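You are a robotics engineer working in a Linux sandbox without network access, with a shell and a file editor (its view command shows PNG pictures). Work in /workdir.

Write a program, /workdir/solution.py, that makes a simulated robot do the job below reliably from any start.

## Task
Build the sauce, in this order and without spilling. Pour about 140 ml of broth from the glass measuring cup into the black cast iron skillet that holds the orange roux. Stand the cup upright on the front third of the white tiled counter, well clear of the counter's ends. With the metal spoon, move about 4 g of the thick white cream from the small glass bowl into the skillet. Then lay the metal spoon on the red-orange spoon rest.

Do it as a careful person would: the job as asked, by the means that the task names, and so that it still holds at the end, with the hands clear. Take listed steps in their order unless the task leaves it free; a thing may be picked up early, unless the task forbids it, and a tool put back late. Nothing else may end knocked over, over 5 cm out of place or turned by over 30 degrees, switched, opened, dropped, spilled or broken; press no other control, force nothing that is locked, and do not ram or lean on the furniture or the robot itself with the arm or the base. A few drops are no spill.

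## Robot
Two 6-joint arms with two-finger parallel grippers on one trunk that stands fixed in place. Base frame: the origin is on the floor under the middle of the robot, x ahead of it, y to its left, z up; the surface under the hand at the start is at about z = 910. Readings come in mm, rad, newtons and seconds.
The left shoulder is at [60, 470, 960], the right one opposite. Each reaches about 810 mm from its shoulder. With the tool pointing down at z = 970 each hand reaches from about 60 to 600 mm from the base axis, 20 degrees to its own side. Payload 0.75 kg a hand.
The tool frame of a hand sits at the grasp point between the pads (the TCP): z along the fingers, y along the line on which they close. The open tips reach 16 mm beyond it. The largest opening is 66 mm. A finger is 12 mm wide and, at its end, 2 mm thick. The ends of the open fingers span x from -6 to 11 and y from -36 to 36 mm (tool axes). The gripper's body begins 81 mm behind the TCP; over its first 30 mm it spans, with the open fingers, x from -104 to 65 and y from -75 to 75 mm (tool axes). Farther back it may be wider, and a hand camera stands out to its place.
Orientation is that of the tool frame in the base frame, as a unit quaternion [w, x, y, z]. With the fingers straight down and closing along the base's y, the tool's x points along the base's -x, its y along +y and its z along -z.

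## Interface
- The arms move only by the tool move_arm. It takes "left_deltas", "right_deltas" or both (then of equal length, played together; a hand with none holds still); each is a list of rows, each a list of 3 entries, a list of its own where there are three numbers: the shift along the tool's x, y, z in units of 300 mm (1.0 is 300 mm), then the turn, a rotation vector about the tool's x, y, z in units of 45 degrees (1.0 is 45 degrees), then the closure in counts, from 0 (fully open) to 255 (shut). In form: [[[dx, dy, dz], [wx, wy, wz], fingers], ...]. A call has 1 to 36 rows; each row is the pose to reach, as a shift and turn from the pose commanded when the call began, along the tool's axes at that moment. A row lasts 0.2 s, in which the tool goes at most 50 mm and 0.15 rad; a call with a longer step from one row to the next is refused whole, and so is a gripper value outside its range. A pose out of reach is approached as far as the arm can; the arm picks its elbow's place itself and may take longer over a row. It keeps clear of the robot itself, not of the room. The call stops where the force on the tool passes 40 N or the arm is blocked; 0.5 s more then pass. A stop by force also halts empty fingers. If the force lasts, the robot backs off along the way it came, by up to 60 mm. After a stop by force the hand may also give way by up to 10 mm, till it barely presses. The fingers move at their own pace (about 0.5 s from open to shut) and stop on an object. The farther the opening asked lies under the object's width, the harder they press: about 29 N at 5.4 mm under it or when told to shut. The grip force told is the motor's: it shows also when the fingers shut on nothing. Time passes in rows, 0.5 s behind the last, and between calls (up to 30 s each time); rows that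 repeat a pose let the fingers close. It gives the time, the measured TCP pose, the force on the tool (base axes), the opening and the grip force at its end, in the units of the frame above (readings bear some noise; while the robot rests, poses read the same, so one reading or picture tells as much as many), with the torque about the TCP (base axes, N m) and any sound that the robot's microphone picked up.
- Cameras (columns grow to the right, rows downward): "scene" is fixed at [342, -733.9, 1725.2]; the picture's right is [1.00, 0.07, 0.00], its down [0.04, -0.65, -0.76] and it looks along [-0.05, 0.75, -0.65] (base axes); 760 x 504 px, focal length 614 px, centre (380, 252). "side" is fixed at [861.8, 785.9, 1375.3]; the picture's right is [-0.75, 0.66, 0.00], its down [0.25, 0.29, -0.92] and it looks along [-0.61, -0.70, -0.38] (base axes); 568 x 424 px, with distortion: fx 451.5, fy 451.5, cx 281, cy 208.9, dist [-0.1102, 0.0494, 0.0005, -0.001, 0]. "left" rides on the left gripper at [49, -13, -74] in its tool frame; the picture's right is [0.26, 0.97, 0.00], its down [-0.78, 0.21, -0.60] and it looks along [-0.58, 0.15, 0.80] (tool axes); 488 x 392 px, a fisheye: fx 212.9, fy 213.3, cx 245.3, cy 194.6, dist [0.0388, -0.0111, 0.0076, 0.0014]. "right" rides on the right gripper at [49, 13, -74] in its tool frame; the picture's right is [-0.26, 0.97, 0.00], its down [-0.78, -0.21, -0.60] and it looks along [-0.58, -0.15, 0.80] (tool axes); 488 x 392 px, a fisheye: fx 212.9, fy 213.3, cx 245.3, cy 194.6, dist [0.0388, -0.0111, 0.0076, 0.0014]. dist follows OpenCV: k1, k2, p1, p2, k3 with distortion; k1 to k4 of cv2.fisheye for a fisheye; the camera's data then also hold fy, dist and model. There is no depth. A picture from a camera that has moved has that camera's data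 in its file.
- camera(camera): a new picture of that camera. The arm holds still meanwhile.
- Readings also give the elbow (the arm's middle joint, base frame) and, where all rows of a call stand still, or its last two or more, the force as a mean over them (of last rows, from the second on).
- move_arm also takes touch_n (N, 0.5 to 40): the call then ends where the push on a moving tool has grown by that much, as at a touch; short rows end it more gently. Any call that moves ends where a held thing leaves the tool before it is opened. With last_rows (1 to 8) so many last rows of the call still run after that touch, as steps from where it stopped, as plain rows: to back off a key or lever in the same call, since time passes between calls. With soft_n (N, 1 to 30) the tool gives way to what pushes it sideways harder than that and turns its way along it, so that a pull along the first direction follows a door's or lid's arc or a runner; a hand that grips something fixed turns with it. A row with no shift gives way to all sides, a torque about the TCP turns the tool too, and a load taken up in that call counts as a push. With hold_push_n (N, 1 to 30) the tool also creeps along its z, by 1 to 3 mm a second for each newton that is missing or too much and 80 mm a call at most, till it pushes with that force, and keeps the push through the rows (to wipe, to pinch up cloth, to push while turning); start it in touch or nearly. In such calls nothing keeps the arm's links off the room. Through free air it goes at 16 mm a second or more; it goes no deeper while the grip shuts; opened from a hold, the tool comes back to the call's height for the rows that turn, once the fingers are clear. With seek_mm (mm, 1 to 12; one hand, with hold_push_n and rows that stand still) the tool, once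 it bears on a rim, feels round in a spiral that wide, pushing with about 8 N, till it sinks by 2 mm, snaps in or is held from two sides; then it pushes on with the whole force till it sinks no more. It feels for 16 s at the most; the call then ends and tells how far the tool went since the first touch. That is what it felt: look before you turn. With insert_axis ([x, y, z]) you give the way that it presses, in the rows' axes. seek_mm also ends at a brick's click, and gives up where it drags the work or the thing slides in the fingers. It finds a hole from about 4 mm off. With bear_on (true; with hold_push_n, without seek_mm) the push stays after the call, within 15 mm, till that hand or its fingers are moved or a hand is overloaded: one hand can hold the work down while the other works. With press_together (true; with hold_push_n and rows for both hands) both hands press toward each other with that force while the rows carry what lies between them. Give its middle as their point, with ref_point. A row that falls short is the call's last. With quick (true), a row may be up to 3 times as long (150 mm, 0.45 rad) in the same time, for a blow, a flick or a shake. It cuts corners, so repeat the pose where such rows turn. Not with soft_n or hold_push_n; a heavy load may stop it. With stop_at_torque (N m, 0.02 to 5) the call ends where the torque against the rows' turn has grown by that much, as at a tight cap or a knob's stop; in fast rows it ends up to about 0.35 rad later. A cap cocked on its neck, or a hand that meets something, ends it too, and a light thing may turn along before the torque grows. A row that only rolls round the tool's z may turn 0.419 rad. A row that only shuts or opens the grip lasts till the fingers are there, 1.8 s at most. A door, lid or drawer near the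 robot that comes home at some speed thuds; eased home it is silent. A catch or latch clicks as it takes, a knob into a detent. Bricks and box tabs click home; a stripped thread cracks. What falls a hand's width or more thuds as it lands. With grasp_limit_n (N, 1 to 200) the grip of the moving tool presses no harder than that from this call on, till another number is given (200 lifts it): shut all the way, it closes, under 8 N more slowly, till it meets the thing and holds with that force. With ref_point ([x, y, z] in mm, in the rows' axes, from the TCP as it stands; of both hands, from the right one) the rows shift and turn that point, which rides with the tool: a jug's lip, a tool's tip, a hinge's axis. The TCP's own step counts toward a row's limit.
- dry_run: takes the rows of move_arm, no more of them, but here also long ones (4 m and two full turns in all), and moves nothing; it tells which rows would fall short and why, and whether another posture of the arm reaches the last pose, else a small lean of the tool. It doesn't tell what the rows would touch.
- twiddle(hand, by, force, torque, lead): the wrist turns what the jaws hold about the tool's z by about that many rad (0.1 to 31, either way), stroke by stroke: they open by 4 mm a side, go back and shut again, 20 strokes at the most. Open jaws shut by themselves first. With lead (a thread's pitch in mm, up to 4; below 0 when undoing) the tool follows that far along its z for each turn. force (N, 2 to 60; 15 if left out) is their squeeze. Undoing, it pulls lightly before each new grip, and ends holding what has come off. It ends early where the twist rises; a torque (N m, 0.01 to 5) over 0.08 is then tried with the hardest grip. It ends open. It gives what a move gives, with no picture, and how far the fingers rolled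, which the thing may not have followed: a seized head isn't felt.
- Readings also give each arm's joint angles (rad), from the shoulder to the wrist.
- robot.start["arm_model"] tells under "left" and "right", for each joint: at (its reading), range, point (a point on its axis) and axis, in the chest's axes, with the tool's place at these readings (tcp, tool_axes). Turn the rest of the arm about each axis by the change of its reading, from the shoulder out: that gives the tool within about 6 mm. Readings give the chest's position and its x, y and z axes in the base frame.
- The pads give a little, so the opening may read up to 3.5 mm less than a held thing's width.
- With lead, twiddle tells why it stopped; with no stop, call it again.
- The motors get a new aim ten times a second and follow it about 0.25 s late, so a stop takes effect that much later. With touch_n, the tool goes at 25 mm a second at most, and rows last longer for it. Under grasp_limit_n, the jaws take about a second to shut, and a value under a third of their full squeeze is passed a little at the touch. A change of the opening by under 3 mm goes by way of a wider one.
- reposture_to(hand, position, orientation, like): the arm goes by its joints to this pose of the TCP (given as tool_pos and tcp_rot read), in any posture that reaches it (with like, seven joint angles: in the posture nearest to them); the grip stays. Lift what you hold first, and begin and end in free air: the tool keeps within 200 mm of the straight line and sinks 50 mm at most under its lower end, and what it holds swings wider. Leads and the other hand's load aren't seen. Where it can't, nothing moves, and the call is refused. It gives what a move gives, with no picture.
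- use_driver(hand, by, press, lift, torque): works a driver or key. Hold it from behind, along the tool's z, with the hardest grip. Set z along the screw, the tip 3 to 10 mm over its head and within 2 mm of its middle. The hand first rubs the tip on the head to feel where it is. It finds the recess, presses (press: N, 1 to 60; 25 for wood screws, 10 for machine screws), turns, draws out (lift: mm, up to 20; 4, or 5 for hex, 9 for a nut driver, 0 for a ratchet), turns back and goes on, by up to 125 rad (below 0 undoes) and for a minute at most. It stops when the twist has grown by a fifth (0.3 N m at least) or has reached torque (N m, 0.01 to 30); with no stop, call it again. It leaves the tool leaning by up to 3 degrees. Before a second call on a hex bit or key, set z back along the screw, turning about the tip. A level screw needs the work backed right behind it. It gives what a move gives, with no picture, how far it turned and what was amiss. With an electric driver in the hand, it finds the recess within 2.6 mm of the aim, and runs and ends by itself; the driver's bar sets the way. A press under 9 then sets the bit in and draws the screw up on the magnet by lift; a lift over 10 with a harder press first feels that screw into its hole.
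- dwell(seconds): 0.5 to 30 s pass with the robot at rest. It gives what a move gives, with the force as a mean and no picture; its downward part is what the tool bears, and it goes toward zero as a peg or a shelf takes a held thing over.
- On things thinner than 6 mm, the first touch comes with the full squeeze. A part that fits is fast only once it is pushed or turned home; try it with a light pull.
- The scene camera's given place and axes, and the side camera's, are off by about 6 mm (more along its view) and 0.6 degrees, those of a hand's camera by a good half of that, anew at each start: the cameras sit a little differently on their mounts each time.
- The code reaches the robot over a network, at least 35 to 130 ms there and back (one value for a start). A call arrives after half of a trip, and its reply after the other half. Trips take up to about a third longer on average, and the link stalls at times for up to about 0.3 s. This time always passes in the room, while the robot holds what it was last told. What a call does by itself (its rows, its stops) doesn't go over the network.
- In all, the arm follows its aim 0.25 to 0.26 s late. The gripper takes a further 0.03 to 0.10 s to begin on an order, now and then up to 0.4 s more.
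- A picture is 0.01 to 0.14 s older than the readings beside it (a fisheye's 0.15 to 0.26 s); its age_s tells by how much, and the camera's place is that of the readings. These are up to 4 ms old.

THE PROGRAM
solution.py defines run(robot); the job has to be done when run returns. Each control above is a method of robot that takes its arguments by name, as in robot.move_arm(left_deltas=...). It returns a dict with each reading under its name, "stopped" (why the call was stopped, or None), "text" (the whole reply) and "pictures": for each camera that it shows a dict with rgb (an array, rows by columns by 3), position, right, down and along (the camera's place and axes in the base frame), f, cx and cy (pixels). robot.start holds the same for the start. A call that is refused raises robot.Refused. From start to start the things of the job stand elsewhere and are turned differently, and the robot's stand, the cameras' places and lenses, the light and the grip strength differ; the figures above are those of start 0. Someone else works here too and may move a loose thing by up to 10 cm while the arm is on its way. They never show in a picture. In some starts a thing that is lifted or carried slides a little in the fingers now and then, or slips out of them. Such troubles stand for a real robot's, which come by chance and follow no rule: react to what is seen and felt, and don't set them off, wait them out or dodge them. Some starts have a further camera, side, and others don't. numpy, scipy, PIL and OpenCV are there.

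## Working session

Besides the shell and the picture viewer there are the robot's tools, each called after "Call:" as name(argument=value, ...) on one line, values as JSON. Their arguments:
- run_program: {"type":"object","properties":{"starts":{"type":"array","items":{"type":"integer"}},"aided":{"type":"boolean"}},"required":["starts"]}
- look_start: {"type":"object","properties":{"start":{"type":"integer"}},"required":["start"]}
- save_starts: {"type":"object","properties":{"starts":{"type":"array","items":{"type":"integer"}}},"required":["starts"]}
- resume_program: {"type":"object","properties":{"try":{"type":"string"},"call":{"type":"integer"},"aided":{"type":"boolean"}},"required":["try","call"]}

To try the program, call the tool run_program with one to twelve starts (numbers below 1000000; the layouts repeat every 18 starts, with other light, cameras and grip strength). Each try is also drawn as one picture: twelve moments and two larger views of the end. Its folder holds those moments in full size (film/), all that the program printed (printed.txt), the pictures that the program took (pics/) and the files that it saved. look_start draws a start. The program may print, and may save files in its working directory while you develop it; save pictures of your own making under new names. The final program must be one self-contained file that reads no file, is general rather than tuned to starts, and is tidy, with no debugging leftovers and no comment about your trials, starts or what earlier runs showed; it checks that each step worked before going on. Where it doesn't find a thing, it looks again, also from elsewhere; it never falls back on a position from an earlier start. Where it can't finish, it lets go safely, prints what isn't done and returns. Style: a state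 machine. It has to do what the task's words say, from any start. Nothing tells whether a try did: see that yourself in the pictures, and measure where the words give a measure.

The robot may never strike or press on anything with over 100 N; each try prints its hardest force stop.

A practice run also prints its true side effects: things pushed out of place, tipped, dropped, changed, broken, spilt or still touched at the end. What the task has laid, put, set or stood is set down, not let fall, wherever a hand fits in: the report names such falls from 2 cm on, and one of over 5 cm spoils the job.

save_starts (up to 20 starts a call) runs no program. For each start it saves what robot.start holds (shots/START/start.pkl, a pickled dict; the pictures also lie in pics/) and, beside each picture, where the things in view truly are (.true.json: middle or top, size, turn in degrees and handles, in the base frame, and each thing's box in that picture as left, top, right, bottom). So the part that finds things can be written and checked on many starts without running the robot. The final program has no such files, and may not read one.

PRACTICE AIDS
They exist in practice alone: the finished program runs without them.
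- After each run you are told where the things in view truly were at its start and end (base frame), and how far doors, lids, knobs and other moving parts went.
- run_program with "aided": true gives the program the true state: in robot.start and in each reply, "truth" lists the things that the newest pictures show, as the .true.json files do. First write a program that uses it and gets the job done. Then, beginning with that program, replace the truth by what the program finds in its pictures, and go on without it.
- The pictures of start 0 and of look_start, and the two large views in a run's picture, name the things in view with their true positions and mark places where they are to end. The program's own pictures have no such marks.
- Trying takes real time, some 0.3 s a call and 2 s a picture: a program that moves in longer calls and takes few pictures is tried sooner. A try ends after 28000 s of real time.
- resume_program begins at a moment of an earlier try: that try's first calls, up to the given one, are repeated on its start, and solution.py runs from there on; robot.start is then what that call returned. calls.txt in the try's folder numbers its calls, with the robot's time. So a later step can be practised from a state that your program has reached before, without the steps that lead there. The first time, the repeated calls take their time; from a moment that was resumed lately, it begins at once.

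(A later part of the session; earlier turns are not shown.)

Call:
run_program(starts=[1,4,5,9,12,16], aided=true)

```text
start 1: the program ran to its end; ended at 398 s after 239 calls; force stops 0; side effects: spilled 6 ml or g; something was spilt; picture: runs/026_start1/film.png
truly, at the start (base frame, mm): measuring cup middle [370.0, -210.0, 959.0], turned -135.0 degrees; cast iron skillet middle [315.0, -35.0, 935.0], turned -135.0 degrees; front counter top [350.0, -120.0, 910.0], turned -90.0 degrees; spoon middle [368.0, 381.0, 919.0], turned -3.0 degrees; prep bowl middle [380.0, 210.0, 932.0], turned -90.0 degrees; spoon rest middle [373.0, 498.0, 917.0], turned 90.0 degrees; roasted chilli middle [546.0, -441.0, 938.0], turned -52.0 degrees; roasted chilli middle [543.0, -546.0, 938.0], turned 50.0 degrees; roasted chilli middle [616.0, -461.0, 939.0], turned -110.0 degrees; roasted chilli middle [609.0, -575.0, 938.0], turned 125.0 degrees; wooden board middle [615.0, -565.0, 919.0], turned -89.0 degrees; sausage half slice middle [656.0, 362.0, 935.0], turned -178.0 degrees; top drawer middle [455.0, 430.0, 780.0], slid to 0.0 (shut 0.0, open 475.0); sausage slice middle [645.0, 427.0, 935.0], turned -23.0 degrees; shrimp piece middle [670.0, 295.0, 936.0], turned 179.0 degrees; roasted chilli middle [684.0, -439.0, 936.0], turned -78.0 degrees
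truly, at the end (base frame, mm): measuring cup middle [348.0, -206.0, 959.0], turned -123.0 degrees; cast iron skillet middle [315.0, -35.0, 935.0], turned -135.0 degrees; front counter top [350.0, -120.0, 910.0], turned -90.0 degrees; spoon middle [367.0, 379.0, 919.0], turned -1.0 degrees; prep bowl middle [380.0, 210.0, 932.0], turned -90.0 degrees; spoon rest middle [373.0, 498.0, 917.0], turned 90.0 degrees; top drawer middle [455.0, 430.0, 780.0], slid to 0.0 (shut 0.0, open 475.0); sausage slice middle [645.0, 427.0, 935.0], turned -23.0 degrees; sausage half slice middle [656.0, 362.0, 935.0], turned -178.0 degrees; sausage half slice middle [661.0, 406.0, 934.0], turned 100.0 degrees; sausage half slice middle [677.0, 354.0, 935.0], turned 178.0 degrees; sausage slice middle [672.0, 445.0, 934.0], turned 44.0 degrees; shrimp piece middle [670.0, 295.0, 936.0], turned 179.0 degrees; sausage slice middle [679.0, 449.0, 941.0], turned -156.0 degrees; sausage slice middle [688.0, 403.0, 941.0], turned 3.0 degrees; roasted chilli middle [546.0, -441.0, 938.0], turned -52.0 degrees
truly, parts that move: top drawer slides from 0 (shut) to 475 (open) mm: 0 at the start, 0 to 0 on the way, 0 at the end; cooker dial turns from 0 (shut) to 120 (open) degrees: 0 at the start, 0 to 0 on the way, 0 at the end; second drawer slides from 0 (shut) to 475 (open) mm: 0 at the start, 0 to 0 on the way, 0 at the end
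149 ml of broth are poured, and the cup stands upright.
drop_cream: the skillet is not seen
drop_cream: the skillet is not seen
drop_cream: the skillet is not seen
drop_cream: the skillet is not seen
Not done: the cream is not in the skillet; the spoon is not on its rest.
wall 1655 began 16:36:22

start 4: the program ran to its end; ended at 192 s after 115 calls; force stops 0; side effects: none; picture: runs/026_start4/film.png
truly, at the start (base frame, mm): measuring cup middle [370.0, -210.0, 959.0], turned -135.0 degrees; cast iron skillet middle [315.0, -35.0, 935.0], turned -135.0 degrees; front counter top [350.0, -120.0, 910.0], turned -90.0 degrees; spoon middle [297.0, 334.0, 919.0], turned 4.0 degrees; prep bowl middle [380.0, 210.0, 932.0], turned -90.0 degrees; spoon rest middle [385.0, 520.0, 917.0], turned 137.0 degrees; roasted chilli middle [546.0, -441.0, 938.0], turned -52.0 degrees; roasted chilli middle [543.0, -546.0, 938.0], turned 50.0 degrees; roasted chilli middle [616.0, -461.0, 939.0], turned -110.0 degrees; roasted chilli middle [609.0, -575.0, 938.0], turned 125.0 degrees; wooden board middle [615.0, -565.0, 919.0], turned -89.0 degrees; sausage half slice middle [656.0, 362.0, 935.0], turned -178.0 degrees; shrimp piece middle [670.0, 295.0, 936.0], turned 179.0 degrees; sausage slice middle [645.0, 427.0, 935.0], turned -23.0 degrees; shrimp piece middle [674.0, 242.0, 935.0], turned -102.0 degrees; shrimp piece middle [678.0, 278.0, 935.0], turned 176.0 degrees
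truly, at the end (base frame, mm): measuring cup middle [347.0, -209.0, 959.0], turned -124.0 degrees; cast iron skillet middle [315.0, -35.0, 935.0], turned -135.0 degrees; front counter top [350.0, -120.0, 910.0], turned -90.0 degrees; spoon middle [390.0, 523.0, 926.0], turned -133.0 degrees; prep bowl middle [380.0, 210.0, 932.0], turned -90.0 degrees; spoon rest middle [385.0, 520.0, 917.0], turned 137.0 degrees; roasted chilli middle [546.0, -441.0, 938.0], turned -52.0 degrees; roasted chilli middle [543.0, -546.0, 938.0], turned 50.0 degrees; roasted chilli middle [616.0, -461.0, 939.0], turned -110.0 degrees; roasted chilli middle [609.0, -575.0, 938.0], turned 125.0 degrees; wooden board middle [615.0, -565.0, 919.0], turned -89.0 degrees; sausage slice middle [645.0, 427.0, 935.0], turned -23.0 degrees
truly, parts that move: top drawer slides from 0 (shut) to 475 (open) mm: 0 at the start, 0 to 0 on the way, 0 at the end; cooker dial turns from 0 (shut) to 120 (open) degrees: 0 at the start, 0 to 0 on the way, 0 at the end
139 ml of broth are poured, and the cup stands upright.
4.0 g of cream are in the skillet.
The sauce is built.
wall 1146 began 16:36:20

start 5: the program ran to its end; ended at 202 s after 116 calls; force stops 0; side effects: none; picture: runs/026_start5/film.png
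truly, at the start (base frame, mm): measuring cup middle [370.0, -310.0, 959.0], turned -135.0 degrees; cast iron skillet middle [315.0, -135.0, 935.0], turned -135.0 degrees; front counter top [350.0, -220.0, 910.0], turned -90.0 degrees; spoon middle [346.0, 224.0, 919.0], turned 4.0 degrees; prep bowl middle [380.0, 110.0, 932.0], turned -90.0 degrees; spoon rest middle [308.0, 370.0, 917.0], turned 82.0 degrees
truly, at the end (base frame, mm): measuring cup middle [338.0, -304.0, 959.0], turned -136.0 degrees; cast iron skillet middle [315.0, -135.0, 935.0], turned -135.0 degrees; front counter top [350.0, -220.0, 910.0], turned -90.0 degrees; spoon middle [313.0, 369.0, 926.0], turned 172.0 degrees; prep bowl middle [380.0, 110.0, 932.0], turned -90.0 degrees; spoon rest middle [308.0, 370.0, 917.0], turned 82.0 degrees; roasted chilli middle [546.0, -541.0, 938.0], turned -52.0 degrees; roasted chilli middle [543.0, -646.0, 938.0], turned 50.0 degrees; stove oven dial middle [262.0, 685.0, 833.0], turned to 0.0 degrees (shut 0.0, open 260.0); burner grate middle [430.0, 765.0, 909.0], turned -90.0 degrees; roasted chilli middle [616.0, -561.0, 939.0], turned -110.0 degrees; top drawer middle [456.0, 330.0, 780.0], slid to 0.0 (shut 0.0, open 475.0); sausage slice middle [645.0, 326.0, 935.0], turned -23.0 degrees; roasted chilli middle [609.0, -675.0, 938.0], turned 125.0 degrees
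truly, parts that move: top drawer slides from 0 (shut) to 475 (open) mm: 0 at the start, 0 to 0 on the way, 0 at the end; stove oven dial turns from 0 (shut) to 260 (open) degrees: 0 at the start, 0 to 0 on the way, 0 at the end; cooker dial turns from 0 (shut) to 120 (open) degrees: 0 at the start, 0 to 0 on the way, 0 at the end; second drawer slides from 0 (shut) to 475 (open) mm: 0 at the start, 0 to 0 on the way, 0 at the end
140 ml of broth are poured, and the cup stands upright.
3.0 g of cream are in the skillet.
The sauce is built.
wall 1032 began 16:36:23

start 9: the program ran to its end; ended at 272 s after 156 calls; force stops 0; side effects: none; picture: runs/026_start9/film.png
truly, at the start (base frame, mm): measuring cup middle [370.0, -160.0, 959.0], turned -135.0 degrees; cast iron skillet middle [315.0, 15.0, 935.0], turned -135.0 degrees; front counter top [350.0, -70.0, 910.0], turned -90.0 degrees; spoon middle [319.0, 386.0, 919.0], turned -162.0 degrees; prep bowl middle [380.0, 260.0, 932.0], turned -90.0 degrees; spoon rest middle [370.0, 557.0, 917.0], turned 128.0 degrees; roasted chilli middle [543.0, -496.0, 938.0], turned 50.0 degrees; roasted chilli middle [546.0, -391.0, 938.0], turned -52.0 degrees; roasted chilli middle [609.0, -525.0, 938.0], turned 125.0 degrees; roasted chilli middle [616.0, -411.0, 939.0], turned -110.0 degrees; wooden board middle [615.0, -515.0, 919.0], turned -89.0 degrees; roasted chilli middle [678.0, -512.0, 937.0], turned 68.0 degrees; shrimp piece middle [670.0, 345.0, 936.0], turned 179.0 degrees; shrimp piece middle [674.0, 292.0, 935.0], turned -102.0 degrees; sausage half slice middle [656.0, 412.0, 935.0], turned -178.0 degrees
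truly, at the end (base frame, mm): measuring cup middle [412.0, -130.0, 959.0], turned -141.0 degrees; cast iron skillet middle [315.0, 15.0, 935.0], turned -135.0 degrees; front counter top [350.0, -70.0, 910.0], turned -90.0 degrees; spoon middle [319.0, 386.0, 919.0], turned -162.0 degrees; prep bowl middle [380.0, 260.0, 932.0], turned -90.0 degrees; spoon rest middle [370.0, 557.0, 917.0], turned 128.0 degrees; cooker dial middle [668.0, -174.0, 977.0], turned to 0.0 degrees (shut 0.0, open 120.0); roasted chilli middle [546.0, -391.0, 938.0], turned -52.0 degrees; roasted chilli middle [616.0, -411.0, 939.0], turned -110.0 degrees; roasted chilli middle [543.0, -496.0, 938.0], turned 50.0 degrees; roasted chilli middle [684.0, -389.0, 936.0], turned -78.0 degrees
truly, parts that move: cooker dial turns from 0 (shut) to 120 (open) degrees: 0 at the start, 0 to 0 on the way, 0 at the end; top drawer slides from 0 (shut) to 475 (open) mm: 0 at the start, 0 to 0 on the way, 0 at the end
take_cup: the cup's handle does not come to lie behind the pads
take_cup: the cup's handle does not come to lie behind the pads
take_cup: the cup's handle does not come to lie behind the pads
take_cup: the cup's handle does not come to lie behind the pads
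Not done: the broth is not poured; the cup is not stood at the front of the counter; the cream is not in the skillet; the spoon is not on its rest.
wall 693 began 16:37:21

start 12: the program ran to its end; ended at 227 s after 130 calls; force stops 0; side effects: none; picture: runs/026_start12/film.png
truly, at the start (base frame, mm): measuring cup middle [420.0, -160.0, 959.0], turned -135.0 degrees; cast iron skillet middle [365.0, 15.0, 935.0], turned -135.0 degrees; front counter top [400.0, -70.0, 910.0], turned -90.0 degrees; spoon middle [386.0, 420.0, 919.0], turned 165.0 degrees; prep bowl middle [430.0, 260.0, 932.0], turned -90.0 degrees; spoon rest middle [410.0, 535.0, 917.0], turned -90.0 degrees; roasted chilli middle [593.0, -496.0, 938.0], turned 50.0 degrees; roasted chilli middle [596.0, -391.0, 938.0], turned -52.0 degrees; roasted chilli middle [659.0, -525.0, 938.0], turned 125.0 degrees; roasted chilli middle [666.0, -411.0, 939.0], turned -110.0 degrees; wooden board middle [665.0, -515.0, 919.0], turned -89.0 degrees; top drawer middle [505.0, 480.0, 780.0], slid to 0.0 (shut 0.0, open 475.0)
truly, at the end (base frame, mm): measuring cup middle [387.0, -158.0, 959.0], turned -122.0 degrees; cast iron skillet middle [365.0, 15.0, 935.0], turned -135.0 degrees; front counter top [400.0, -70.0, 910.0], turned -90.0 degrees; spoon middle [407.0, 534.0, 923.0], turned 0.0 degrees; prep bowl middle [430.0, 260.0, 932.0], turned -90.0 degrees; spoon rest middle [410.0, 535.0, 917.0], turned -90.0 degrees; roasted chilli middle [593.0, -496.0, 938.0], turned 50.0 degrees; roasted chilli middle [596.0, -391.0, 938.0], turned -52.0 degrees; roasted chilli middle [659.0, -525.0, 938.0], turned 125.0 degrees
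truly, parts that move: top drawer slides from 0 (shut) to 475 (open) mm: 0 at the start, 0 to 0 on the way, 0 at the end; cooker dial turns from 0 (shut) to 120 (open) degrees: 0 at the start, 0 to 0 on the way, 0 at the end; stove oven dial turns from 0 (shut) to 260 (open) degrees: 0 at the start, 0 to 0 on the way, 0 at the end
152 ml of broth are poured, and the cup stands upright.
3.5 g of cream are in the skillet.
The sauce is built.
wall 1198 began 16:37:12

start 16: the program ran to its end; ended at 451 s after 278 calls; force stops 0; side effects: none; picture: runs/026_start16/film.png
truly, at the start (base frame, mm): measuring cup middle [420.0, -360.0, 959.0], turned -135.0 degrees; cast iron skillet middle [365.0, -185.0, 935.0], turned -135.0 degrees; front counter top [400.0, -270.0, 910.0], turned -90.0 degrees; spoon middle [364.0, 165.0, 919.0], turned -7.0 degrees; prep bowl middle [430.0, 60.0, 932.0], turned -90.0 degrees; spoon rest middle [410.0, 335.0, 917.0], turned -90.0 degrees
truly, at the end (base frame, mm): measuring cup middle [382.0, -357.0, 959.0], turned -146.0 degrees; cast iron skillet middle [365.0, -185.0, 935.0], turned -135.0 degrees; front counter top [400.0, -270.0, 910.0], turned -90.0 degrees; spoon middle [332.0, -44.0, 957.0], turned -41.0 degrees; prep bowl middle [430.0, 60.0, 932.0], turned -90.0 degrees; spoon rest middle [410.0, 335.0, 917.0], turned -90.0 degrees; sausage slice middle [695.0, 276.0, 935.0], turned -23.0 degrees; sausage half slice middle [711.0, 256.0, 934.0], turned 100.0 degrees; sausage slice middle [722.0, 295.0, 934.0], turned 44.0 degrees; sausage half slice middle [706.0, 212.0, 935.0], turned -178.0 degrees; sausage slice middle [729.0, 299.0, 941.0], turned -156.0 degrees; sausage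 slice middle [726.0, 336.0, 934.0], turned 111.0 degrees; sausage slice middle [738.0, 253.0, 941.0], turned 3.0 degrees; sausage slice middle [748.0, 311.0, 947.0], turned -47.0 degrees; sausage half slice middle [727.0, 204.0, 935.0], turned 178.0 degrees; sausage slice middle [741.0, 371.0, 934.0], turned -173.0 degrees
truly, parts that move: stove oven dial turns from 0 (shut) to 260 (open) degrees: 0 at the start, 0 to 0 on the way, 0 at the end; top drawer slides from 0 (shut) to 475 (open) mm: 0 at the start, 0 to 0 on the way, 0 at the end; cooker dial turns from 0 (shut) to 120 (open) degrees: 0 at the start, 0 to 0 on the way, 0 at the end
154 ml of broth are poured, and the cup stands upright.
drop_cream: the skillet is not seen
drop_cream: the skillet is not seen
drop_cream: the left arm was stopped (stopped in row 9 (left hand): the held thing left the tool; the commanded pose is now the measured one)
take_spoon: the spoon is not seen
take_spoon: the spoon is not seen
take_spoon: the spoon is not seen
take_spoon: the spoon is not seen
Not done: the cream is not in the skillet; the spoon is not on its rest.
wall 2753 began 16:36:12
```

```bash
cd /workdir; cat > dev/d.sh <<'E'
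#!/bin/sh
# d.sh RUN START [regex]
grep -v 'survey\|rise' /workdir/runs/$(printf %03d $1)_start$2/debug.txt | sed 's/ q \[[^]]*\]//; s/rot \[[^]]*\]//; s/\.0\b//g; s/  */ /g' | grep -E "${3:-.}" | cut -c1-200
E
chmod +x dev/d.sh; for s in 1 4 5 12 16; do echo == $s; dev/d.sh 26 $s '^(pan|before|held|watch|setback|tilted|upright|>>>)|take_cup aim.* w [0-9]\.|pic.*watch_cup' | cut -c1-150; done
```

```text
== 1
pan [352.42 13.87 906.74] [365.54 12.56 911.76]
before 0.56 [-1.52 -3.49 0.85] 0
before 0.5 [ 0.66 0.34 -0.2 ] 0
held 0.73 [-46.01 0.2 34.81] 73.44
 [pic 18 call 41 right take_cup.watch_cup] ([373, -210, 975], -136, 2, 923)
watch 0.62 4 [-46.07 0.18 34.86] 2.17 -0.08 None 73.49
setback 55
pan shift [ 1.36 -0.06 0. ]
 [pic 20 call 46 right pour.watch_cup] ([316, -122, 1037], -108, 23, 967)
watch 0.67 4 [-45.97 0.28 34.88] 23.1 0.11 None 73.47
 [pic 21 call 49 right pour.watch_cup] ([315, -120, 1042], -107, 50, 961)
watch 0.53 4 [-45.04 0.08 36.27] 50.8 3.76 50.99 44.32
tilted 47.15 50.99
 [pic 22 call 51 right pour.watch_cup] ([319, -112, 1016], -108, 0, 967)
watch 0.38 4 [-44.85 0.07 36.17] 1.45 4.17 50.99 46.16
watch 0.39 4 [-44.51 0.05 36.03] 1.76 4.47 50.99 46.22
upright 50.99 113.86 0
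setback 55
pan shift [-1.1 0.19 0. ]
 [pic 24 call 55 right pour.watch_cup] ([313, -121, 1043], -107, 43, 964)
watch 0.11 4.3 [-44.91 0.07 36.84] 43.9 6.52 None 50.99
watch 0.51 4.3 [-44.44 -0.19 42.35] 48.45 11.06 None 50.99
 [pic 25 call 57 right pour.watch_cup] ([318, -114, 1048], -107, 45, 968)
watch 0.56 4.3 [-44.48 -0.18 42.28] 50.57 11.17 45.65 48.72
tilted 50.46 45.65
 [pic 26 call 59 right pour.watch_cup] ([318, -111, 1023], -107, 5, 968)
watch 0.29 4.3 [-44.83 -0.83 41.73] -0.24 10.06 45.65 50.6
watch 0.31 4.3 [-44.92 -1.17 37.39] -2.91 7.39 45.65 45.2
upright 45.65 138.99 0
 [pic 27 call 62 right stand_cup.put_cup_down.watch_cup] ([345, -211, 1000], -123, 6, 944)
watch 0.36 4.3 [-46.98 -0.14 39.92] -4.88 6.99 None 45.77
watch 0.66 4.3 [-43.49 -0.14 35.49] -3.99 7.87 None 45.64
>>> 149 ml of broth are poured, and the cup stands upright.
>>> drop_cream: the skillet is not seen
>>> drop_cream: the skillet is not seen
>>> drop_cream: the skillet is not seen
>>> drop_cream: the skillet is not seen
>>> Not done: the cream is not in the skillet; the spoon is not on its rest.
>>> wall 1655 began 16:36:22
== 4
pan [353.62 12.59 910.55] [362.43 12.36 912.11]
before 0.51 [-2.27 -2.1 0.62] 0
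before 0.48 [0.95 0.01 2.49] 0
 #39 t=57.8 w4 r take_cup aim [ 339. -233.6 955.2] err [2. 1. 1.2] F [-10.1, -7.9, 0.5] w 4.2 ([374, -205, 959], -135, 0, 910)
held 0.63 [-45.98 -0.07 33.44] 73.56
 [pic 18 call 42 right take_cup.watch_cup] ([371, -208, 975], -136, 2, 923)
watch 0.5 4.2 [-45.82 -0.06 33.39] 2.18 0.3 None 73.53
setback 55
pan shift [ 1.5 -0.11 0. ]
 [pic 20 call 47 right pour.watch_cup] ([314, -120, 1036], -108, 23, 966)
watch 0.56 4.2 [-45.39 0.02 33.63] 23.15 0.79 None 73.59
 [pic 21 call 50 right pour.watch_cup] ([316, -118, 1046], -108, 47, 966)
watch 0.55 4 [-44.98 -0.17 33.6 ] 47.71 1.48 51.18 48.54
tilted 47.02 51.18
 [pic 22 call 52 right pour.watch_cup] ([317, -112, 1016], -108, 0, 966)
watch 0.41 4 [-44.74 -0.21 33.58] 1.27 1.68 51.18 49.87
watch 0.42 4 [-44.34 -0.32 32.71] 1.47 1.88 51.18 49.34
upright 51.18 113.8 0
setback 55
pan shift [-1.39 0.18 0. ]
 [pic 24 call 56 right pour.watch_cup] ([312, -119, 1045], -108, 40, 966)
watch 0.45 4 [-44.51 -0.12 33.93] 41.7 2.1 None 51.1
watch 0.53 4 [-42.35 0.64 32.24] 43.24 3.63 None 51.1
 [pic 25 call 58 right pour.watch_cup] ([315, -116, 1042], -107, 47, 962)
watch 0.59 4 [-41.99 0.42 32.36] 50.74 4.02 45.83 45.2
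tilted 50.36 45.83
 [pic 26 call 60 right pour.watch_cup] ([317, -110, 1016], -108, 2, 964)
watch 0.36 4 [-42.15 0.42 32.4 ] 0.52 3.95 45.83 49.69
watch 0.4 4 [-43.55 0.12 32.78] -0.68 2.74 45.83 48.52
upright 45.83 139.04 0
 [pic 27 call 63 right stand_cup.put_cup_down.watch_cup] ([344, -210, 985], -123, 1, 935)
watch 0.59 4.3 [-41.99 0.53 32.68] 0.84 5.26 None 45.85
>>> 139 ml of broth are poured, and the cup stands upright.
>>> 4 g of cream are in the skillet.
>>> The sauce is built.
>>> wall 1146 began 16:36:20
== 5
pan [359.06 -91.29 910.03] [351.73 -91.23 908.67]
before 0.53 [-0.14 -1.03 0.96] 0
before 0.48 [-0.12 -0.11 1.01] 0
 #39 t=62.6 w4 r take_cup aim [ 344.5 -336.9 955.2] err [ 0.1 0.9 -0.5] F [-3.9, -3.8, 2.7] w 4.4 ([375, -303, 959], -135, 0, 910)
held 0.54 [-46.27 -0.44 33.5 ] 73.5
 [pic 18 call 42 right take_cup.watch_cup] ([374, -305, 979], -135, 2, 928)
watch 0.4 4.4 [-45.81 -0.49 33.88] 2.26 0.71 None 73.47
watch 0.41 4.4 [-40.11 0.81 29.85] 5.68 4.12 None 73.44
setback 55
pan shift [-0.15 1.94 0. ]
 [pic 20 call 47 right pour.watch_cup] ([302, -213, 1042], -117, 23, 971)
watch 0.61 4.4 [-46. -0.19 33.59] 22.34 -0.2 None 73.52
 [pic 21 call 50 right pour.watch_cup] ([303, -211, 1048], -116, 48, 968)
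watch 0.54 4.4 [-45.92 -0.14 33.33] 47.19 -0.23 50.88 48.11
tilted 47.22 50.88
 [pic 22 call 52 right pour.watch_cup] ([303, -202, 1017], -114, 1, 966)
watch 0.44 4.4 [-45.99 -0.41 33.35] 1.14 0.24 50.88 48.46
watch 0.44 4.4 [-46.41 -0.47 33.34] 0.74 -0.16 50.88 48.15
upright 50.88 114.98 0
setback 55
pan shift [-1.05 0.64 0. ]
 [pic 24 call 56 right pour.watch_cup] ([302, -213, 1049], -116, 42, 969)
watch 0.44 4.1 [-45.7 0.12 33.54] 42.59 0.99 None 50.87
watch 0.54 4.1 [-44.41 -0.57 35.49] 45.14 3.54 None 50.88
 [pic 25 call 58 right pour.watch_cup] ([302, -207, 1048], -114, 47, 968)
watch 0.58 4.1 [-44.41 -0.34 35.26] 50.72 3.66 45.37 51.76
tilted 50.62 45.37
 [pic 26 call 60 right pour.watch_cup] ([301, -202, 1022], -113, 3, 969)
watch 0.41 4.1 [-44.84 -1.12 35.03] -0.47 2.51 45.37 50.95
watch 0.47 4.1 [-48. -1.34 36.59] -2.94 0.03 45.37 49.06
upright 45.37 140.89 0
 [pic 27 call 63 right stand_cup.put_cup_down.watch_cup] ([333, -306, 993], -134, 3, 939)
watch 0.42 4.1 [-46.3 -1.65 33.91] -2.91 0.64 None 45.47
watch 0.6 4.1 [-44.02 -0.39 29.11] -2.93 0.66 None 45.38
>>> 140 ml of broth are poured, and the cup stands upright.
>>> 3 g of cream are in the skillet.
>>> The sauce is built.
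>>> wall 1032 began 16:36:23
== 12
pan [406.28 64.07 910.63] [407.24 61.48 909.2 ]
before 0.61 [ 0.94 -0.46 -1.42] 0
before 0.54 [ 0.51 -0.48 1.4 ] 0
 #40 t=63.1 w3 r take_cup aim [ 394.3 -179.9 955.2] err [-2.8 -2. -0.5] F [-9.6, -7.3, 1.4] w 4.3 ([423, -156, 959], -135, 0, 910)
held 0.74 [-45.12 -0.09 31.97] 73.56
 [pic 18 call 43 right take_cup.watch_cup] ([421, -157, 967], -135, 3, 915)
watch 0.65 4.3 [-44.88 -0.06 31.98] 3.33 0.31 None 73.59
setback 100
pan shift [ 1.26 -0.27 0. ]
 [pic 20 call 48 right pour.watch_cup] ([345, -112, 1045], -110, 22, 976)
watch 0.67 4.3 [-44.68 -0.05 31.9 ] 22.22 0.45 None 73.59
 [pic 21 call 51 right pour.watch_cup] ([346, -109, 1047], -109, 47, 967)
watch 0.65 4.3 [-44.33 -0.07 32.4 ] 47.71 0.92 50.84 48
tilted 47.24 50.84
 [pic 22 call 53 right pour.watch_cup] ([349, -104, 1016], -110, 0, 967)
watch 0.64 4.3 [-44.64 -0.03 31.68] 0.62 0.54 50.84 49.64
upright 49.64 121.06 -0.78
setback 100
pan shift [-0.16 0.21 0. ]
 [pic 24 call 57 right pour.watch_cup] ([345, -112, 1050], -109, 41, 970)
watch 0.68 4.3 [-43.67 -0.17 32.76] 42.37 1.72 None 49.51
 [pic 25 call 59 right pour.watch_cup] ([347, -109, 1046], -110, 48, 966)
watch 0.61 4.3 [-43.59 -0.15 32.91] 49.99 1.9 45.43 45.26
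tilted 49.81 45.43
 [pic 26 call 61 right pour.watch_cup] ([351, -102, 1018], -111, 1, 968)
watch 0.57 4.3 [-44.38 0.02 31.82] 0.21 1.04 45.43 47.31
upright 47.31 132.05 0.34
setback 100
pan shift [-0.64 0.29 0. ]
 [pic 28 call 65 right pour.watch_cup] ([345, -111, 1049], -109, 43, 969)
watch 0.7 4.3 [-43.5 -0.08 33.09] 44.73 2.21 None 47.14
 [pic 29 call 67 right pour.watch_cup] ([346, -107, 1045], -110, 49, 965)
watch 0.66 4.3 [-43.51 -0.05 33.3 ] 51.15 2.26 45.14 42.96
tilted 51.1 45.14
 [pic 30 call 69 right pour.watch_cup] ([349, -103, 1018], -110, 1, 968)
watch 0.54 4.3 [-44.19 0.09 32.45] 0.31 1.54 45.14 45.96
upright 45.96 138.34 0.82
 [pic 31 call 72 right stand_cup.put_cup_down.watch_cup] ([386, -160, 994], -123, 2, 943)
watch 0.78 4.3 [-44.41 0.11 32.74] -0.66 1.54 None 45.92
>>> 152 ml of broth are poured, and the cup stands upright.
>>> 3.5 g of cream are in the skillet.
>>> The sauce is built.
>>> wall 1198 began 16:37:12
== 16
pan [ 406.53 -136.89 908.69] [ 411.88 -145.37 909.26]
before 0.54 [ 0.35 1.37 -0.83] 0
before 0.56 [ 0.77 -0.12 -0. ] 0
held 0.67 [-45.69 0.34 34.59] 73.21
 [pic 18 call 43 right take_cup.watch_cup] ([423, -353, 976], -135, 2, 924)
watch 0.57 4 [-45.63 0.29 34.83] 1.91 0.26 None 73.24
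setback 55
pan shift [-0.13 2.1 -0. ]
 [pic 20 call 48 right pour.watch_cup] ([333, -256, 1041], -123, 23, 972)
watch 0.49 4 [-45.37 0.18 34.88] 22.75 0.47 None 73.24
watch 0.5 4 [-45.33 0.12 34.79] 22.8 0.52 None 73.24
 [pic 21 call 51 right pour.watch_cup] ([334, -251, 1045], -123, 47, 965)
watch 0.68 4 [-45.02 0.14 35.57] 48.4 1.43 50.85 47.49
tilted 47.24 50.85
 [pic 22 call 53 right pour.watch_cup] ([339, -246, 1018], -123, 0, 969)
watch 0.55 4 [-45.36 0.19 35.25] 0.07 0.6 50.85 48.71
upright 48.71 123.54 -1.37
setback 55
pan shift [-0.59 0.63 0. ]
 [pic 24 call 57 right pour.watch_cup] ([335, -254, 1046], -124, 42, 967)
watch 0.58 4 [-44.97 0.14 36.05] 42.62 1.7 None 48.65
 [pic 25 call 59 right pour.watch_cup] ([334, -251, 1045], -122, 48, 965)
watch 0.72 4 [-45.2 0.1 36.26] 49.09 1.39 45.11 45.72
tilted 49.4 45.11
 [pic 26 call 61 right pour.watch_cup] ([338, -245, 1019], -122, 0, 970)
watch 0.53 4 [-45.37 0.14 36.07] 0.07 1.01 45.11 47.37
upright 47.37 129.84 -0.03
setback 55
pan shift [-0.42 0.26 0. ]
 [pic 28 call 65 right pour.watch_cup] ([335, -253, 1047], -124, 44, 967)
watch 0.65 4 [-45.48 0.01 36.99] 44.21 1.29 None 47.2
 [pic 29 call 67 right pour.watch_cup] ([336, -250, 1046], -123, 50, 965)
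watch 0.65 4 [-45.91 -0. 36.81] 49.95 0.9 45.8 43.24
tilted 50.34 45.8
 [pic 30 call 69 right pour.watch_cup] ([337, -244, 1019], -123, 1, 970)
watch 0.54 4 [-45.58 0.07 36.63] 0.91 1.11 45.8 45.29
upright 45.29 139.54 -0.33
 [pic 31 call 72 right stand_cup.put_cup_down.watch_cup] ([381, -355, 989], -146, 0, 940)
watch 0.81 4 [-45.75 0.16 36.48] -0.04 0.93 None 45.31
>>> 154 ml of broth are poured, and the cup stands upright.
>>> drop_cream: the skillet is not seen
>>> drop_cream: the skillet is not seen
>>> drop_cream: the left arm was stopped (stopped in row 9 (left hand): the held thing left the tool; the commanded pose is now the measured one)
>>> take_spoon: the spoon is not seen
>>> take_spoon: the spoon is not seen
>>> take_spoon: the spoon is not seen
>>> take_spoon: the spoon is not seen
>>> Not done: the cream is not in the skillet; the spoon is not on its rest.
>>> wall 2753 began 16:36:12
```

```bash
cd /workdir; dev/d.sh 26 9 | head -50
```

```text
 #27 t=44.6 w6 r check_pan aim [ 279.3 -35.7 1099.3] err [-3.3 0.2 -5.9] F [1.7, 2.4, 7] w 66.1 ([370, -160, 959], -135, 0, 910)
 #28 t=48.6 w10 l check_pan aim [ 254.1 165.5 1108.3] err [-5.8 0.1 2.2] F [3.7, -1.5, 6.7] w 66.1 ([319, 386, 919], -162, 0, 910)
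 [pic 12 call 29 right check_pan] ([370, -160, 959], -135, 0, 910)
 [pic 13 call 30 left check_pan] ([319, 386, 919], -162, 0, 910)
pan [350.28 59.96 912.05] [367.7 61.58 911.78]
 #31 t=51.1 w3 r check_cup aim [ 348.6 -164.8 1089.1] err [ 0.8 1.2 -1.6] F [-0.6, 0.5, -8.2] w 66.1 ([370, -160, 959], -135, 0, 910)
 [pic 14 call 32 right check_cup] ([370, -160, 959], -135, 0, 910)
 #33 t=58.8 w9 r take_cup aim [ 293.5 -221.4 1145.5] err [-1.7 -0.7 6.5] F [4.3, 7.1, 4.3] w 66.1 ([370, -160, 959], -135, 0, 910)
 #34 t=60.6 w10 r take_cup aim [ 293.5 -221.4 1045.5] err [ 2.8 -2.3 1.5] F [1.5, -1.4, 7.6] w 66.1 ([370, -160, 959], -135, 0, 910)
 #35 t=61.7 w1 r take_cup aim [ 293.5 -221.4 1045.5] err [-1.9 1.4 0.3] F [2.9, 1.7, 6.9] w 66.1 ([370, -160, 959], -135, 0, 910)
 [pic 15 call 36 right take_cup] ([370, -160, 959], -135, 0, 910)
before 0.47 [-1.21 -3.24 -0.24] -4
 #37 t=63.4 w2 r take_cup aim [ 311.3 -208.4 998.5] err [ 1.6 -0.9 1.8] F [-0.8, 2, 7.4] w 31.9 ([370, -160, 959], -135, 0, 910)
 [pic 16 call 38 right take_cup] ([370, -160, 959], -135, 0, 910)
before 0.47 [1.11 0.14 3.45] -4
 #39 t=66.6 w4 r take_cup aim [ 337.1 -186.4 955.2] err [-0.2 -1.6 -2.6] F [-6.2, -5.4, 2.3] w 31.9 ([371, -160, 959], -136, 0, 910)
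 #40 t=68.4 w6 r take_cup aim [ 337.1 -186.4 955.2] err [ 0.7 -1.1 -2.3] F [-5.7, -4.9, 3] w 6.7 ([373, -159, 959], -136, 0, 910)
 #41 t=70.7 w3 r take_cup aim [ 337.1 -186.4 955.2] err [ 0.7 -1.2 -2.2] F [1.1, 0.6, 0.4] w 32.8 ([373, -158, 959], -136, 0, 910)
 #42 t=72 w2 r take_cup aim [ 340.7 -182.9 955.2] err [-1.8 -2.3 -3.8] F [-9.2, -8.6, -4] w 32.8 ([373, -158, 959], -136, 0, 910)
 #43 t=73.8 w6 r take_cup aim [ 340.7 -182.9 955.2] err [-2.3 -1.6 -3.2] F [-5.3, -4.7, 0.5] w 7.3 ([375, -158, 959], -139, 0, 910)
 #44 t=75.7 w3 r take_cup aim [ 340.7 -182.9 955.2] err [-2.3 -1.6 -3.2] F [0.2, 0.3, 0.3] w 32.2 ([375, -157, 959], -139, 0, 910)
 #45 t=77 w2 r take_cup aim [ 344.3 -179.4 955.2] err [-2.7 -2. -4.4] F [-10.2, -11.7, -1.2] w 32.5 ([376, -157, 959], -139, 0, 910)
 #46 t=78.8 w9 r take_cup aim [ 344.3 -179.4 955.2] err [-2.3 -1.7 -4.2] F [-9.1, -11.1, 0.4] w 8.1 ([379, -155, 959], -140, 0, 910)
 #47 t=80.7 w6 r take_cup aim [ 344.3 -179.4 955.2] err [-2.2 -1.6 -4.2] F [0.7, 0, 0.5] w 31.9 ([379, -155, 959], -140, 0, 910)
>>> take_cup: the cup's handle does not come to lie behind the pads
 #63 t=108 w5 r check_pan aim [ 279. -35.1 1099. ] err [ 1.2 1.3 -3.2] F [2, 0.4, 6.8] w 66.1 ([379, -155, 959], -140, 0, 910)
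 #64 t=112.1 w6 l check_pan aim [ 253.7 166.2 1108. ] err [-2.4 -0. 1.6] F [6.9, -5.4, 6.4] w 66.1 ([319, 386, 919], -162, 0, 910)
 [pic 23 call 65 right check_pan] ([379, -155, 959], -140, 0, 910)
 [pic 24 call 66 left check_pan] ([319, 386, 919], -162, 0, 910)
pan [350.23 60.27 912.44] [367.64 61.46 911.66]
 #67 t=114.8 w3 r check_cup aim [ 357.9 -158.4 1086.3] err [-1.5 -1.8 3.9] F [-10.5, -8.6, -8] w 66.1 ([379, -155, 959], -140, 0, 910)
 [pic 25 call 68 right check_cup] ([379, -155, 959], -140, 0, 910)
 #69 t=122.1 w9 r take_cup aim [ 299.6 -212.2 1145.8] err [-0.3 1.2 -0.3] F [5.5, 7.1, 4.2] w 66.1 ([379, -155, 959], -140, 0, 910)
 #70 t=123.9 w6 r take_cup aim [ 299.6 -212.2 1045.8] err [0.8 0.5 3.5] F [-0.3, 1, 7.7] w 66.1 ([379, -155, 959], -140, 0, 910)
 #71 t=125 w2 r take_cup aim [ 299.6 -212.2 1045.8] err [-0.2 -0.9 -1. ] F [2.8, 1, 6.7] w 66.1 ([379, -155, 959], -140, 0, 910)
 [pic 26 call 72 right take_cup] ([379, -155, 959], -140, 0, 910)
before 0.5 [ 1.6 -1.84 -1.32] 0
 #73 t=126.7 w2 r take_cup aim [ 320.4 -198. 998.5] err [0.1 0.4 1.4] F [0, 1.1, 7] w 31.9 ([379, -155, 959], -140, 0, 910)
 [pic 27 call 74 right take_cup] ([379, -155, 959], -140, 0, 910)
before 0.44 [-1.21 -1.11 3.43] 0
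 #75 t=129.7 w4 r take_cup aim [ 344.5 -177.9 955.2] err [-0.8 -1.9 -2.2] F [-10.5, -7.7, -0.9] w 31.9 ([379, -155, 959], -140, 0, 910)
 #76 t=131.5 w14 r take_cup aim [ 344.5 -177.9 955.2] err [ 0. -1.2 -2.2] F [-8.7, -9.9, -0.1] w 6.4 ([382, -153, 959], -140, 0, 910)
 #77 t=133.4 w3 r take_cup aim [ 344.5 -177.9 955.2] err [ 0.1 -1.1 -2.3] F [0.3, 0.7, 0.9] w 32.5 ([382, -153, 959], -140, 0, 910)
 #78 t=134.6 w2 r take_cup aim [ 348.3 -174.7 955.2] err [-1.5 -2.3 -2.4] F [-11.1, -9.9, -3.1] w 32.8 ([382, -153, 959], -140, 0, 910)
 #79 t=136.5 w4 r take_cup aim [ 348.3 -174.7 955.2] err [-1.3 -1.9 -2.5] F [-9.6, -7.5, -0.3] w 6.7 ([385, -150, 959], -140, 0, 910)
 #80 t=138.7 w4 r take_cup aim [ 348.3 -174.7 955.2] err [-1.3 -1.9 -2.5] F [-0.5, 0.2, 1.1] w 32.8 ([385, -150, 959], -140, 0, 910)
 #81 t=140 w5 r take_cup aim [ 352.2 -171.5 955.2] err [ 0.3 -3.3 -2. ] F [-8.6, -10.5, -1.6] w 32.8 ([387, -149, 959], -142, 0, 910)
 #82 t=141.8 w4 r take_cup aim [ 352.2 -171.5 955.2] err [ 0.4 -2.3 -1.7] F [-7.1, -7.6, -0.1] w 6.2 ([390, -148, 959], -140, 0, 910)
 #83 t=144.1 w4 r take_cup aim [ 352.2 -171.5 955.2] err [ 0.4 -2.3 -1.8] F [0.2, -0.2, 0.6] w 32.2 ([390, -147, 959], -140, 0, 910)
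>>> take_cup: the cup's handle does not come to lie behind the pads
```

```bash
cd /workdir; python dev/v.py 26:1,26:4,26:5,26:16,26:12 'l:(.*watch_pan|check_pan|drop_cream)' 5 0.8; dev/d.sh 26 16 | grep -A400 'ml of broth' | grep -v 'pic\|^spoon' | tail -42
```

```text
 #188 t=306.4 w5 l take_spoon aim [364.6 183.1 948.7] err [-0.6 -1.4 -1.2] F [9.2, -11.2, -2.3] w 5.8 ([361, 187, 937], -7, 5, 926)
 #190 t=308.4 w8 l take_spoon aim [ 364.6 183.1 1048.7] err [ 0.2 1.6 -2.7] F [0.6, -0.5, -9.6] w 5.8 ([362, 190, 1035], -7, 5, 1024)
 #191 t=310.3 w8 l scoop.move_left aim [ 370. 86.2 1032.4] err [-1. -0.6 1.7] F [0.4, 1.6, 4.4] w 5.8 ([369, 88, 1024], -26, 14, 992)
load 5.78
 #193 t=313.8 w15 l scoop.dip aim [ 376.8 82.5 1007.3] err [ 0.5 -1.1 1. ] F [-15.5, 18.2, -8.3] w 5.8 ([368, 88, 998], -27, 33, 939)
bowl 0.48 [-1.28 -0.05 0.3 ]
 #195 t=315.2 w6 l scoop.dip aim [ 377.4 81.6 1007. ] err [ 2. -0.4 -7. ] F [17.7, -20.8, 5.5] w 5.8 ([370, 88, 990], -25, 31, 933)
 #196 t=316.1 w2 l scoop.dip aim [ 377.4 81.6 1007. ] err [ 1.7 -0. -2.8] F [13.3, -15.1, 2.5] w 5.8 ([369, 89, 994], -26, 30, 938)
 #197 t=317.1 w2 l scoop.dip aim [ 377.4 81.6 1007. ] err [ 0.8 0.2 -0.7] F [16.5, -19.3, 4.4] w 5.8 ([369, 89, 996], -26, 30, 941)
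 #198 t=318 w2 l scoop.dip aim [ 377.4 81.6 1007. ] err [ 0. 0.1 -0.7] F [17.1, -19.6, 5.7] w 5.8 ([368, 89, 996], -26, 30, 941)
 #199 t=320.2 w9 l scoop.dip aim [380.1 80.3 982. ] err [-1.7 -0. 4.2] F [2.7, -3.9, 4.8] w 5.8 ([369, 87, 976], -26, 30, 921)
dip 9 -4.24
 #200 t=321.7 w11 l scoop.dip aim [ 372.8 83.9 1038.2] err [-2.4 1.5 0.1] F [0.5, 0.1, -8.2] w 5.8 ([367, 90, 1027], -26, 5, 1010)
 #201 t=323.9 w14 l scoop.dip aim [ 374.2 83.2 1032.9] err [-2.4 1.6 2.3] F [8.4, -13.6, 2.9] w 5.8 ([370, 88, 1024], -26, 14, 993)
load 1.27
 # 203 ['stopped in row 9 (left hand): the held thing left the tool; the commanded pose is now the measured one']
>>> drop_cream: the left arm was stopped (stopped in row 9 (left hand): the held thing left the tool; the commanded pose is now the measured one)
 #204 t=328.4 w22 l let_go.put_spoon_back aim [ 332.2 -54. 1033.5] err [ 0. -0.4 0.1] F [4.6, -11, 4.2] w 18 ([332, -43, 957], -41, 27, 905)
 #205 t=329.8 w21 l let_go.put_spoon_back aim [ 332.2 -54. 1063.5] err [-0.3 -1. -1.2] F [-4.9, 14.1, -7.9] w 18 ([332, -43, 957], -41, 27, 905)
 #206 t=330.9 w22 l let_go.put_spoon_back aim [ 332.1 -54. 1070. ] err [-0.4 -0. 0.9] F [-5.2, 13.9, -8.1] w 65.9 ([332, -43, 957], -41, 27, 906)
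 #220 t=355.1 w104 l take_spoon.move_left aim [ 360. 330. 1150.] err [ 0.9 -0.1 -0.2] F [-6.1, 1.5, -7] w 65.9 ([332, -43, 957], -41, 26, 906)
 #221 t=358.3 w47 l take_spoon.move_left aim [ 399.3 307.2 1070. ] err [-0.6 -2.6 0.7] F [-7.7, 3.7, -3.7] w 65.9 ([332, -43, 957], -41, 26, 906)
 #222 t=359.5 w21 l take_spoon.move_left aim [ 399.2 307.2 1059.6] err [ 0.2 -1.2 -3.1] F [18.2, -7.8, 5.8] w 65.9 ([332, -43, 957], -41, 26, 906)
>>> take_spoon: the spoon is not seen
 #224 t=361.7 w65 l let_go.put_spoon_back aim [ 399.2 307.2 1070. ] err [ 0.7 -0.6 -0.3] F [-14, 6.1, -8.6] w 65.9 ([332, -43, 957], -41, 26, 906)
 #238 t=386.5 w161 l take_spoon.move_left aim [ 360. 330. 1150.] err [ 1.4 -0.7 0.3] F [7.1, -3.9, 0.5] w 65.9 ([332, -44, 957], -41, 26, 906)
 #239 t=389.6 w44 l take_spoon.move_left aim [ 400. 308.2 1070. ] err [-1.6 -1.8 -0.1] F [-17.4, 7.9, -8.7] w 65.9 ([332, -44, 957], -41, 26, 906)
 #240 t=390.8 w13 l take_spoon.move_left aim [ 400. 308.2 1059.6] err [ 0.9 -0.6 -1.9] F [16.1, -7.7, 7.5] w 65.9 ([332, -44, 957], -41, 26, 906)
>>> take_spoon: the spoon is not seen
 #242 t=393 w10 l let_go.put_spoon_back aim [ 399.9 308.2 1070. ] err [-0.4 0.5 0.5] F [-13.8, 5.9, -7.3] w 65.9 ([332, -44, 957], -41, 26, 906)
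 #256 t=415.8 w9 l take_spoon.move_left aim [ 360. 330. 1150.] err [ 1. 0.2 -1.1] F [10.8, -6.4, 7.4] w 65.9 ([332, -44, 957], -41, 26, 906)
 #257 t=419 w9 l take_spoon.move_left aim [ 398.8 306.9 1070. ] err [-1.7 -4.4 1.2] F [-14.7, 6.2, -7.7] w 65.9 ([332, -44, 957], -41, 26, 906)
 #258 t=420.1 w1 l take_spoon.move_left aim [ 398.7 306.9 1059.8] err [ 0.6 -0.4 -1.2] F [15.9, -8.5, 6.8] w 65.9 ([332, -44, 957], -41, 26, 906)
>>> take_spoon: the spoon is not seen
 #260 t=422.2 w3 l let_go.put_spoon_back aim [ 398.7 306.9 1070. ] err [ 0.2 0. -1.2] F [-14.5, 7, -8.8] w 65.9 ([332, -44, 957], -41, 26, 906)
 #274 t=444.3 w13 l take_spoon.move_left aim [ 360. 330. 1150.] err [ 0.6 -0.6 -0.1] F [-10, 4.9, -11] w 65.9 ([332, -44, 957], -41, 26, 906)
 #275 t=447.4 w7 l take_spoon.move_left aim [ 398.9 306.8 1070. ] err [-1.2 -3.1 1.8] F [-18, 7.6, -9.5] w 65.9 ([332, -44, 957], -41, 26, 906)
 #276 t=448.6 w2 l take_spoon.move_left aim [ 398.9 306.9 1059.7] err [ 0.9 -0.8 -2.3] F [17.9, -8.3, 5.5] w 65.9 ([332, -44, 957], -41, 26, 906)
>>> take_spoon: the spoon is not seen
 #278 t=450.5 w3 l let_go.put_spoon_back aim [ 398.8 306.9 1070. ] err [ 0.3 0. -3.8] F [-10.1, 4.3, -7.5] w 65.9 ([332, -44, 957], -41, 26, 906)
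>>> Not done: the cream is not in the skillet; the spoon is not on its rest.
>>> wall 2753 began 16:36:12
```

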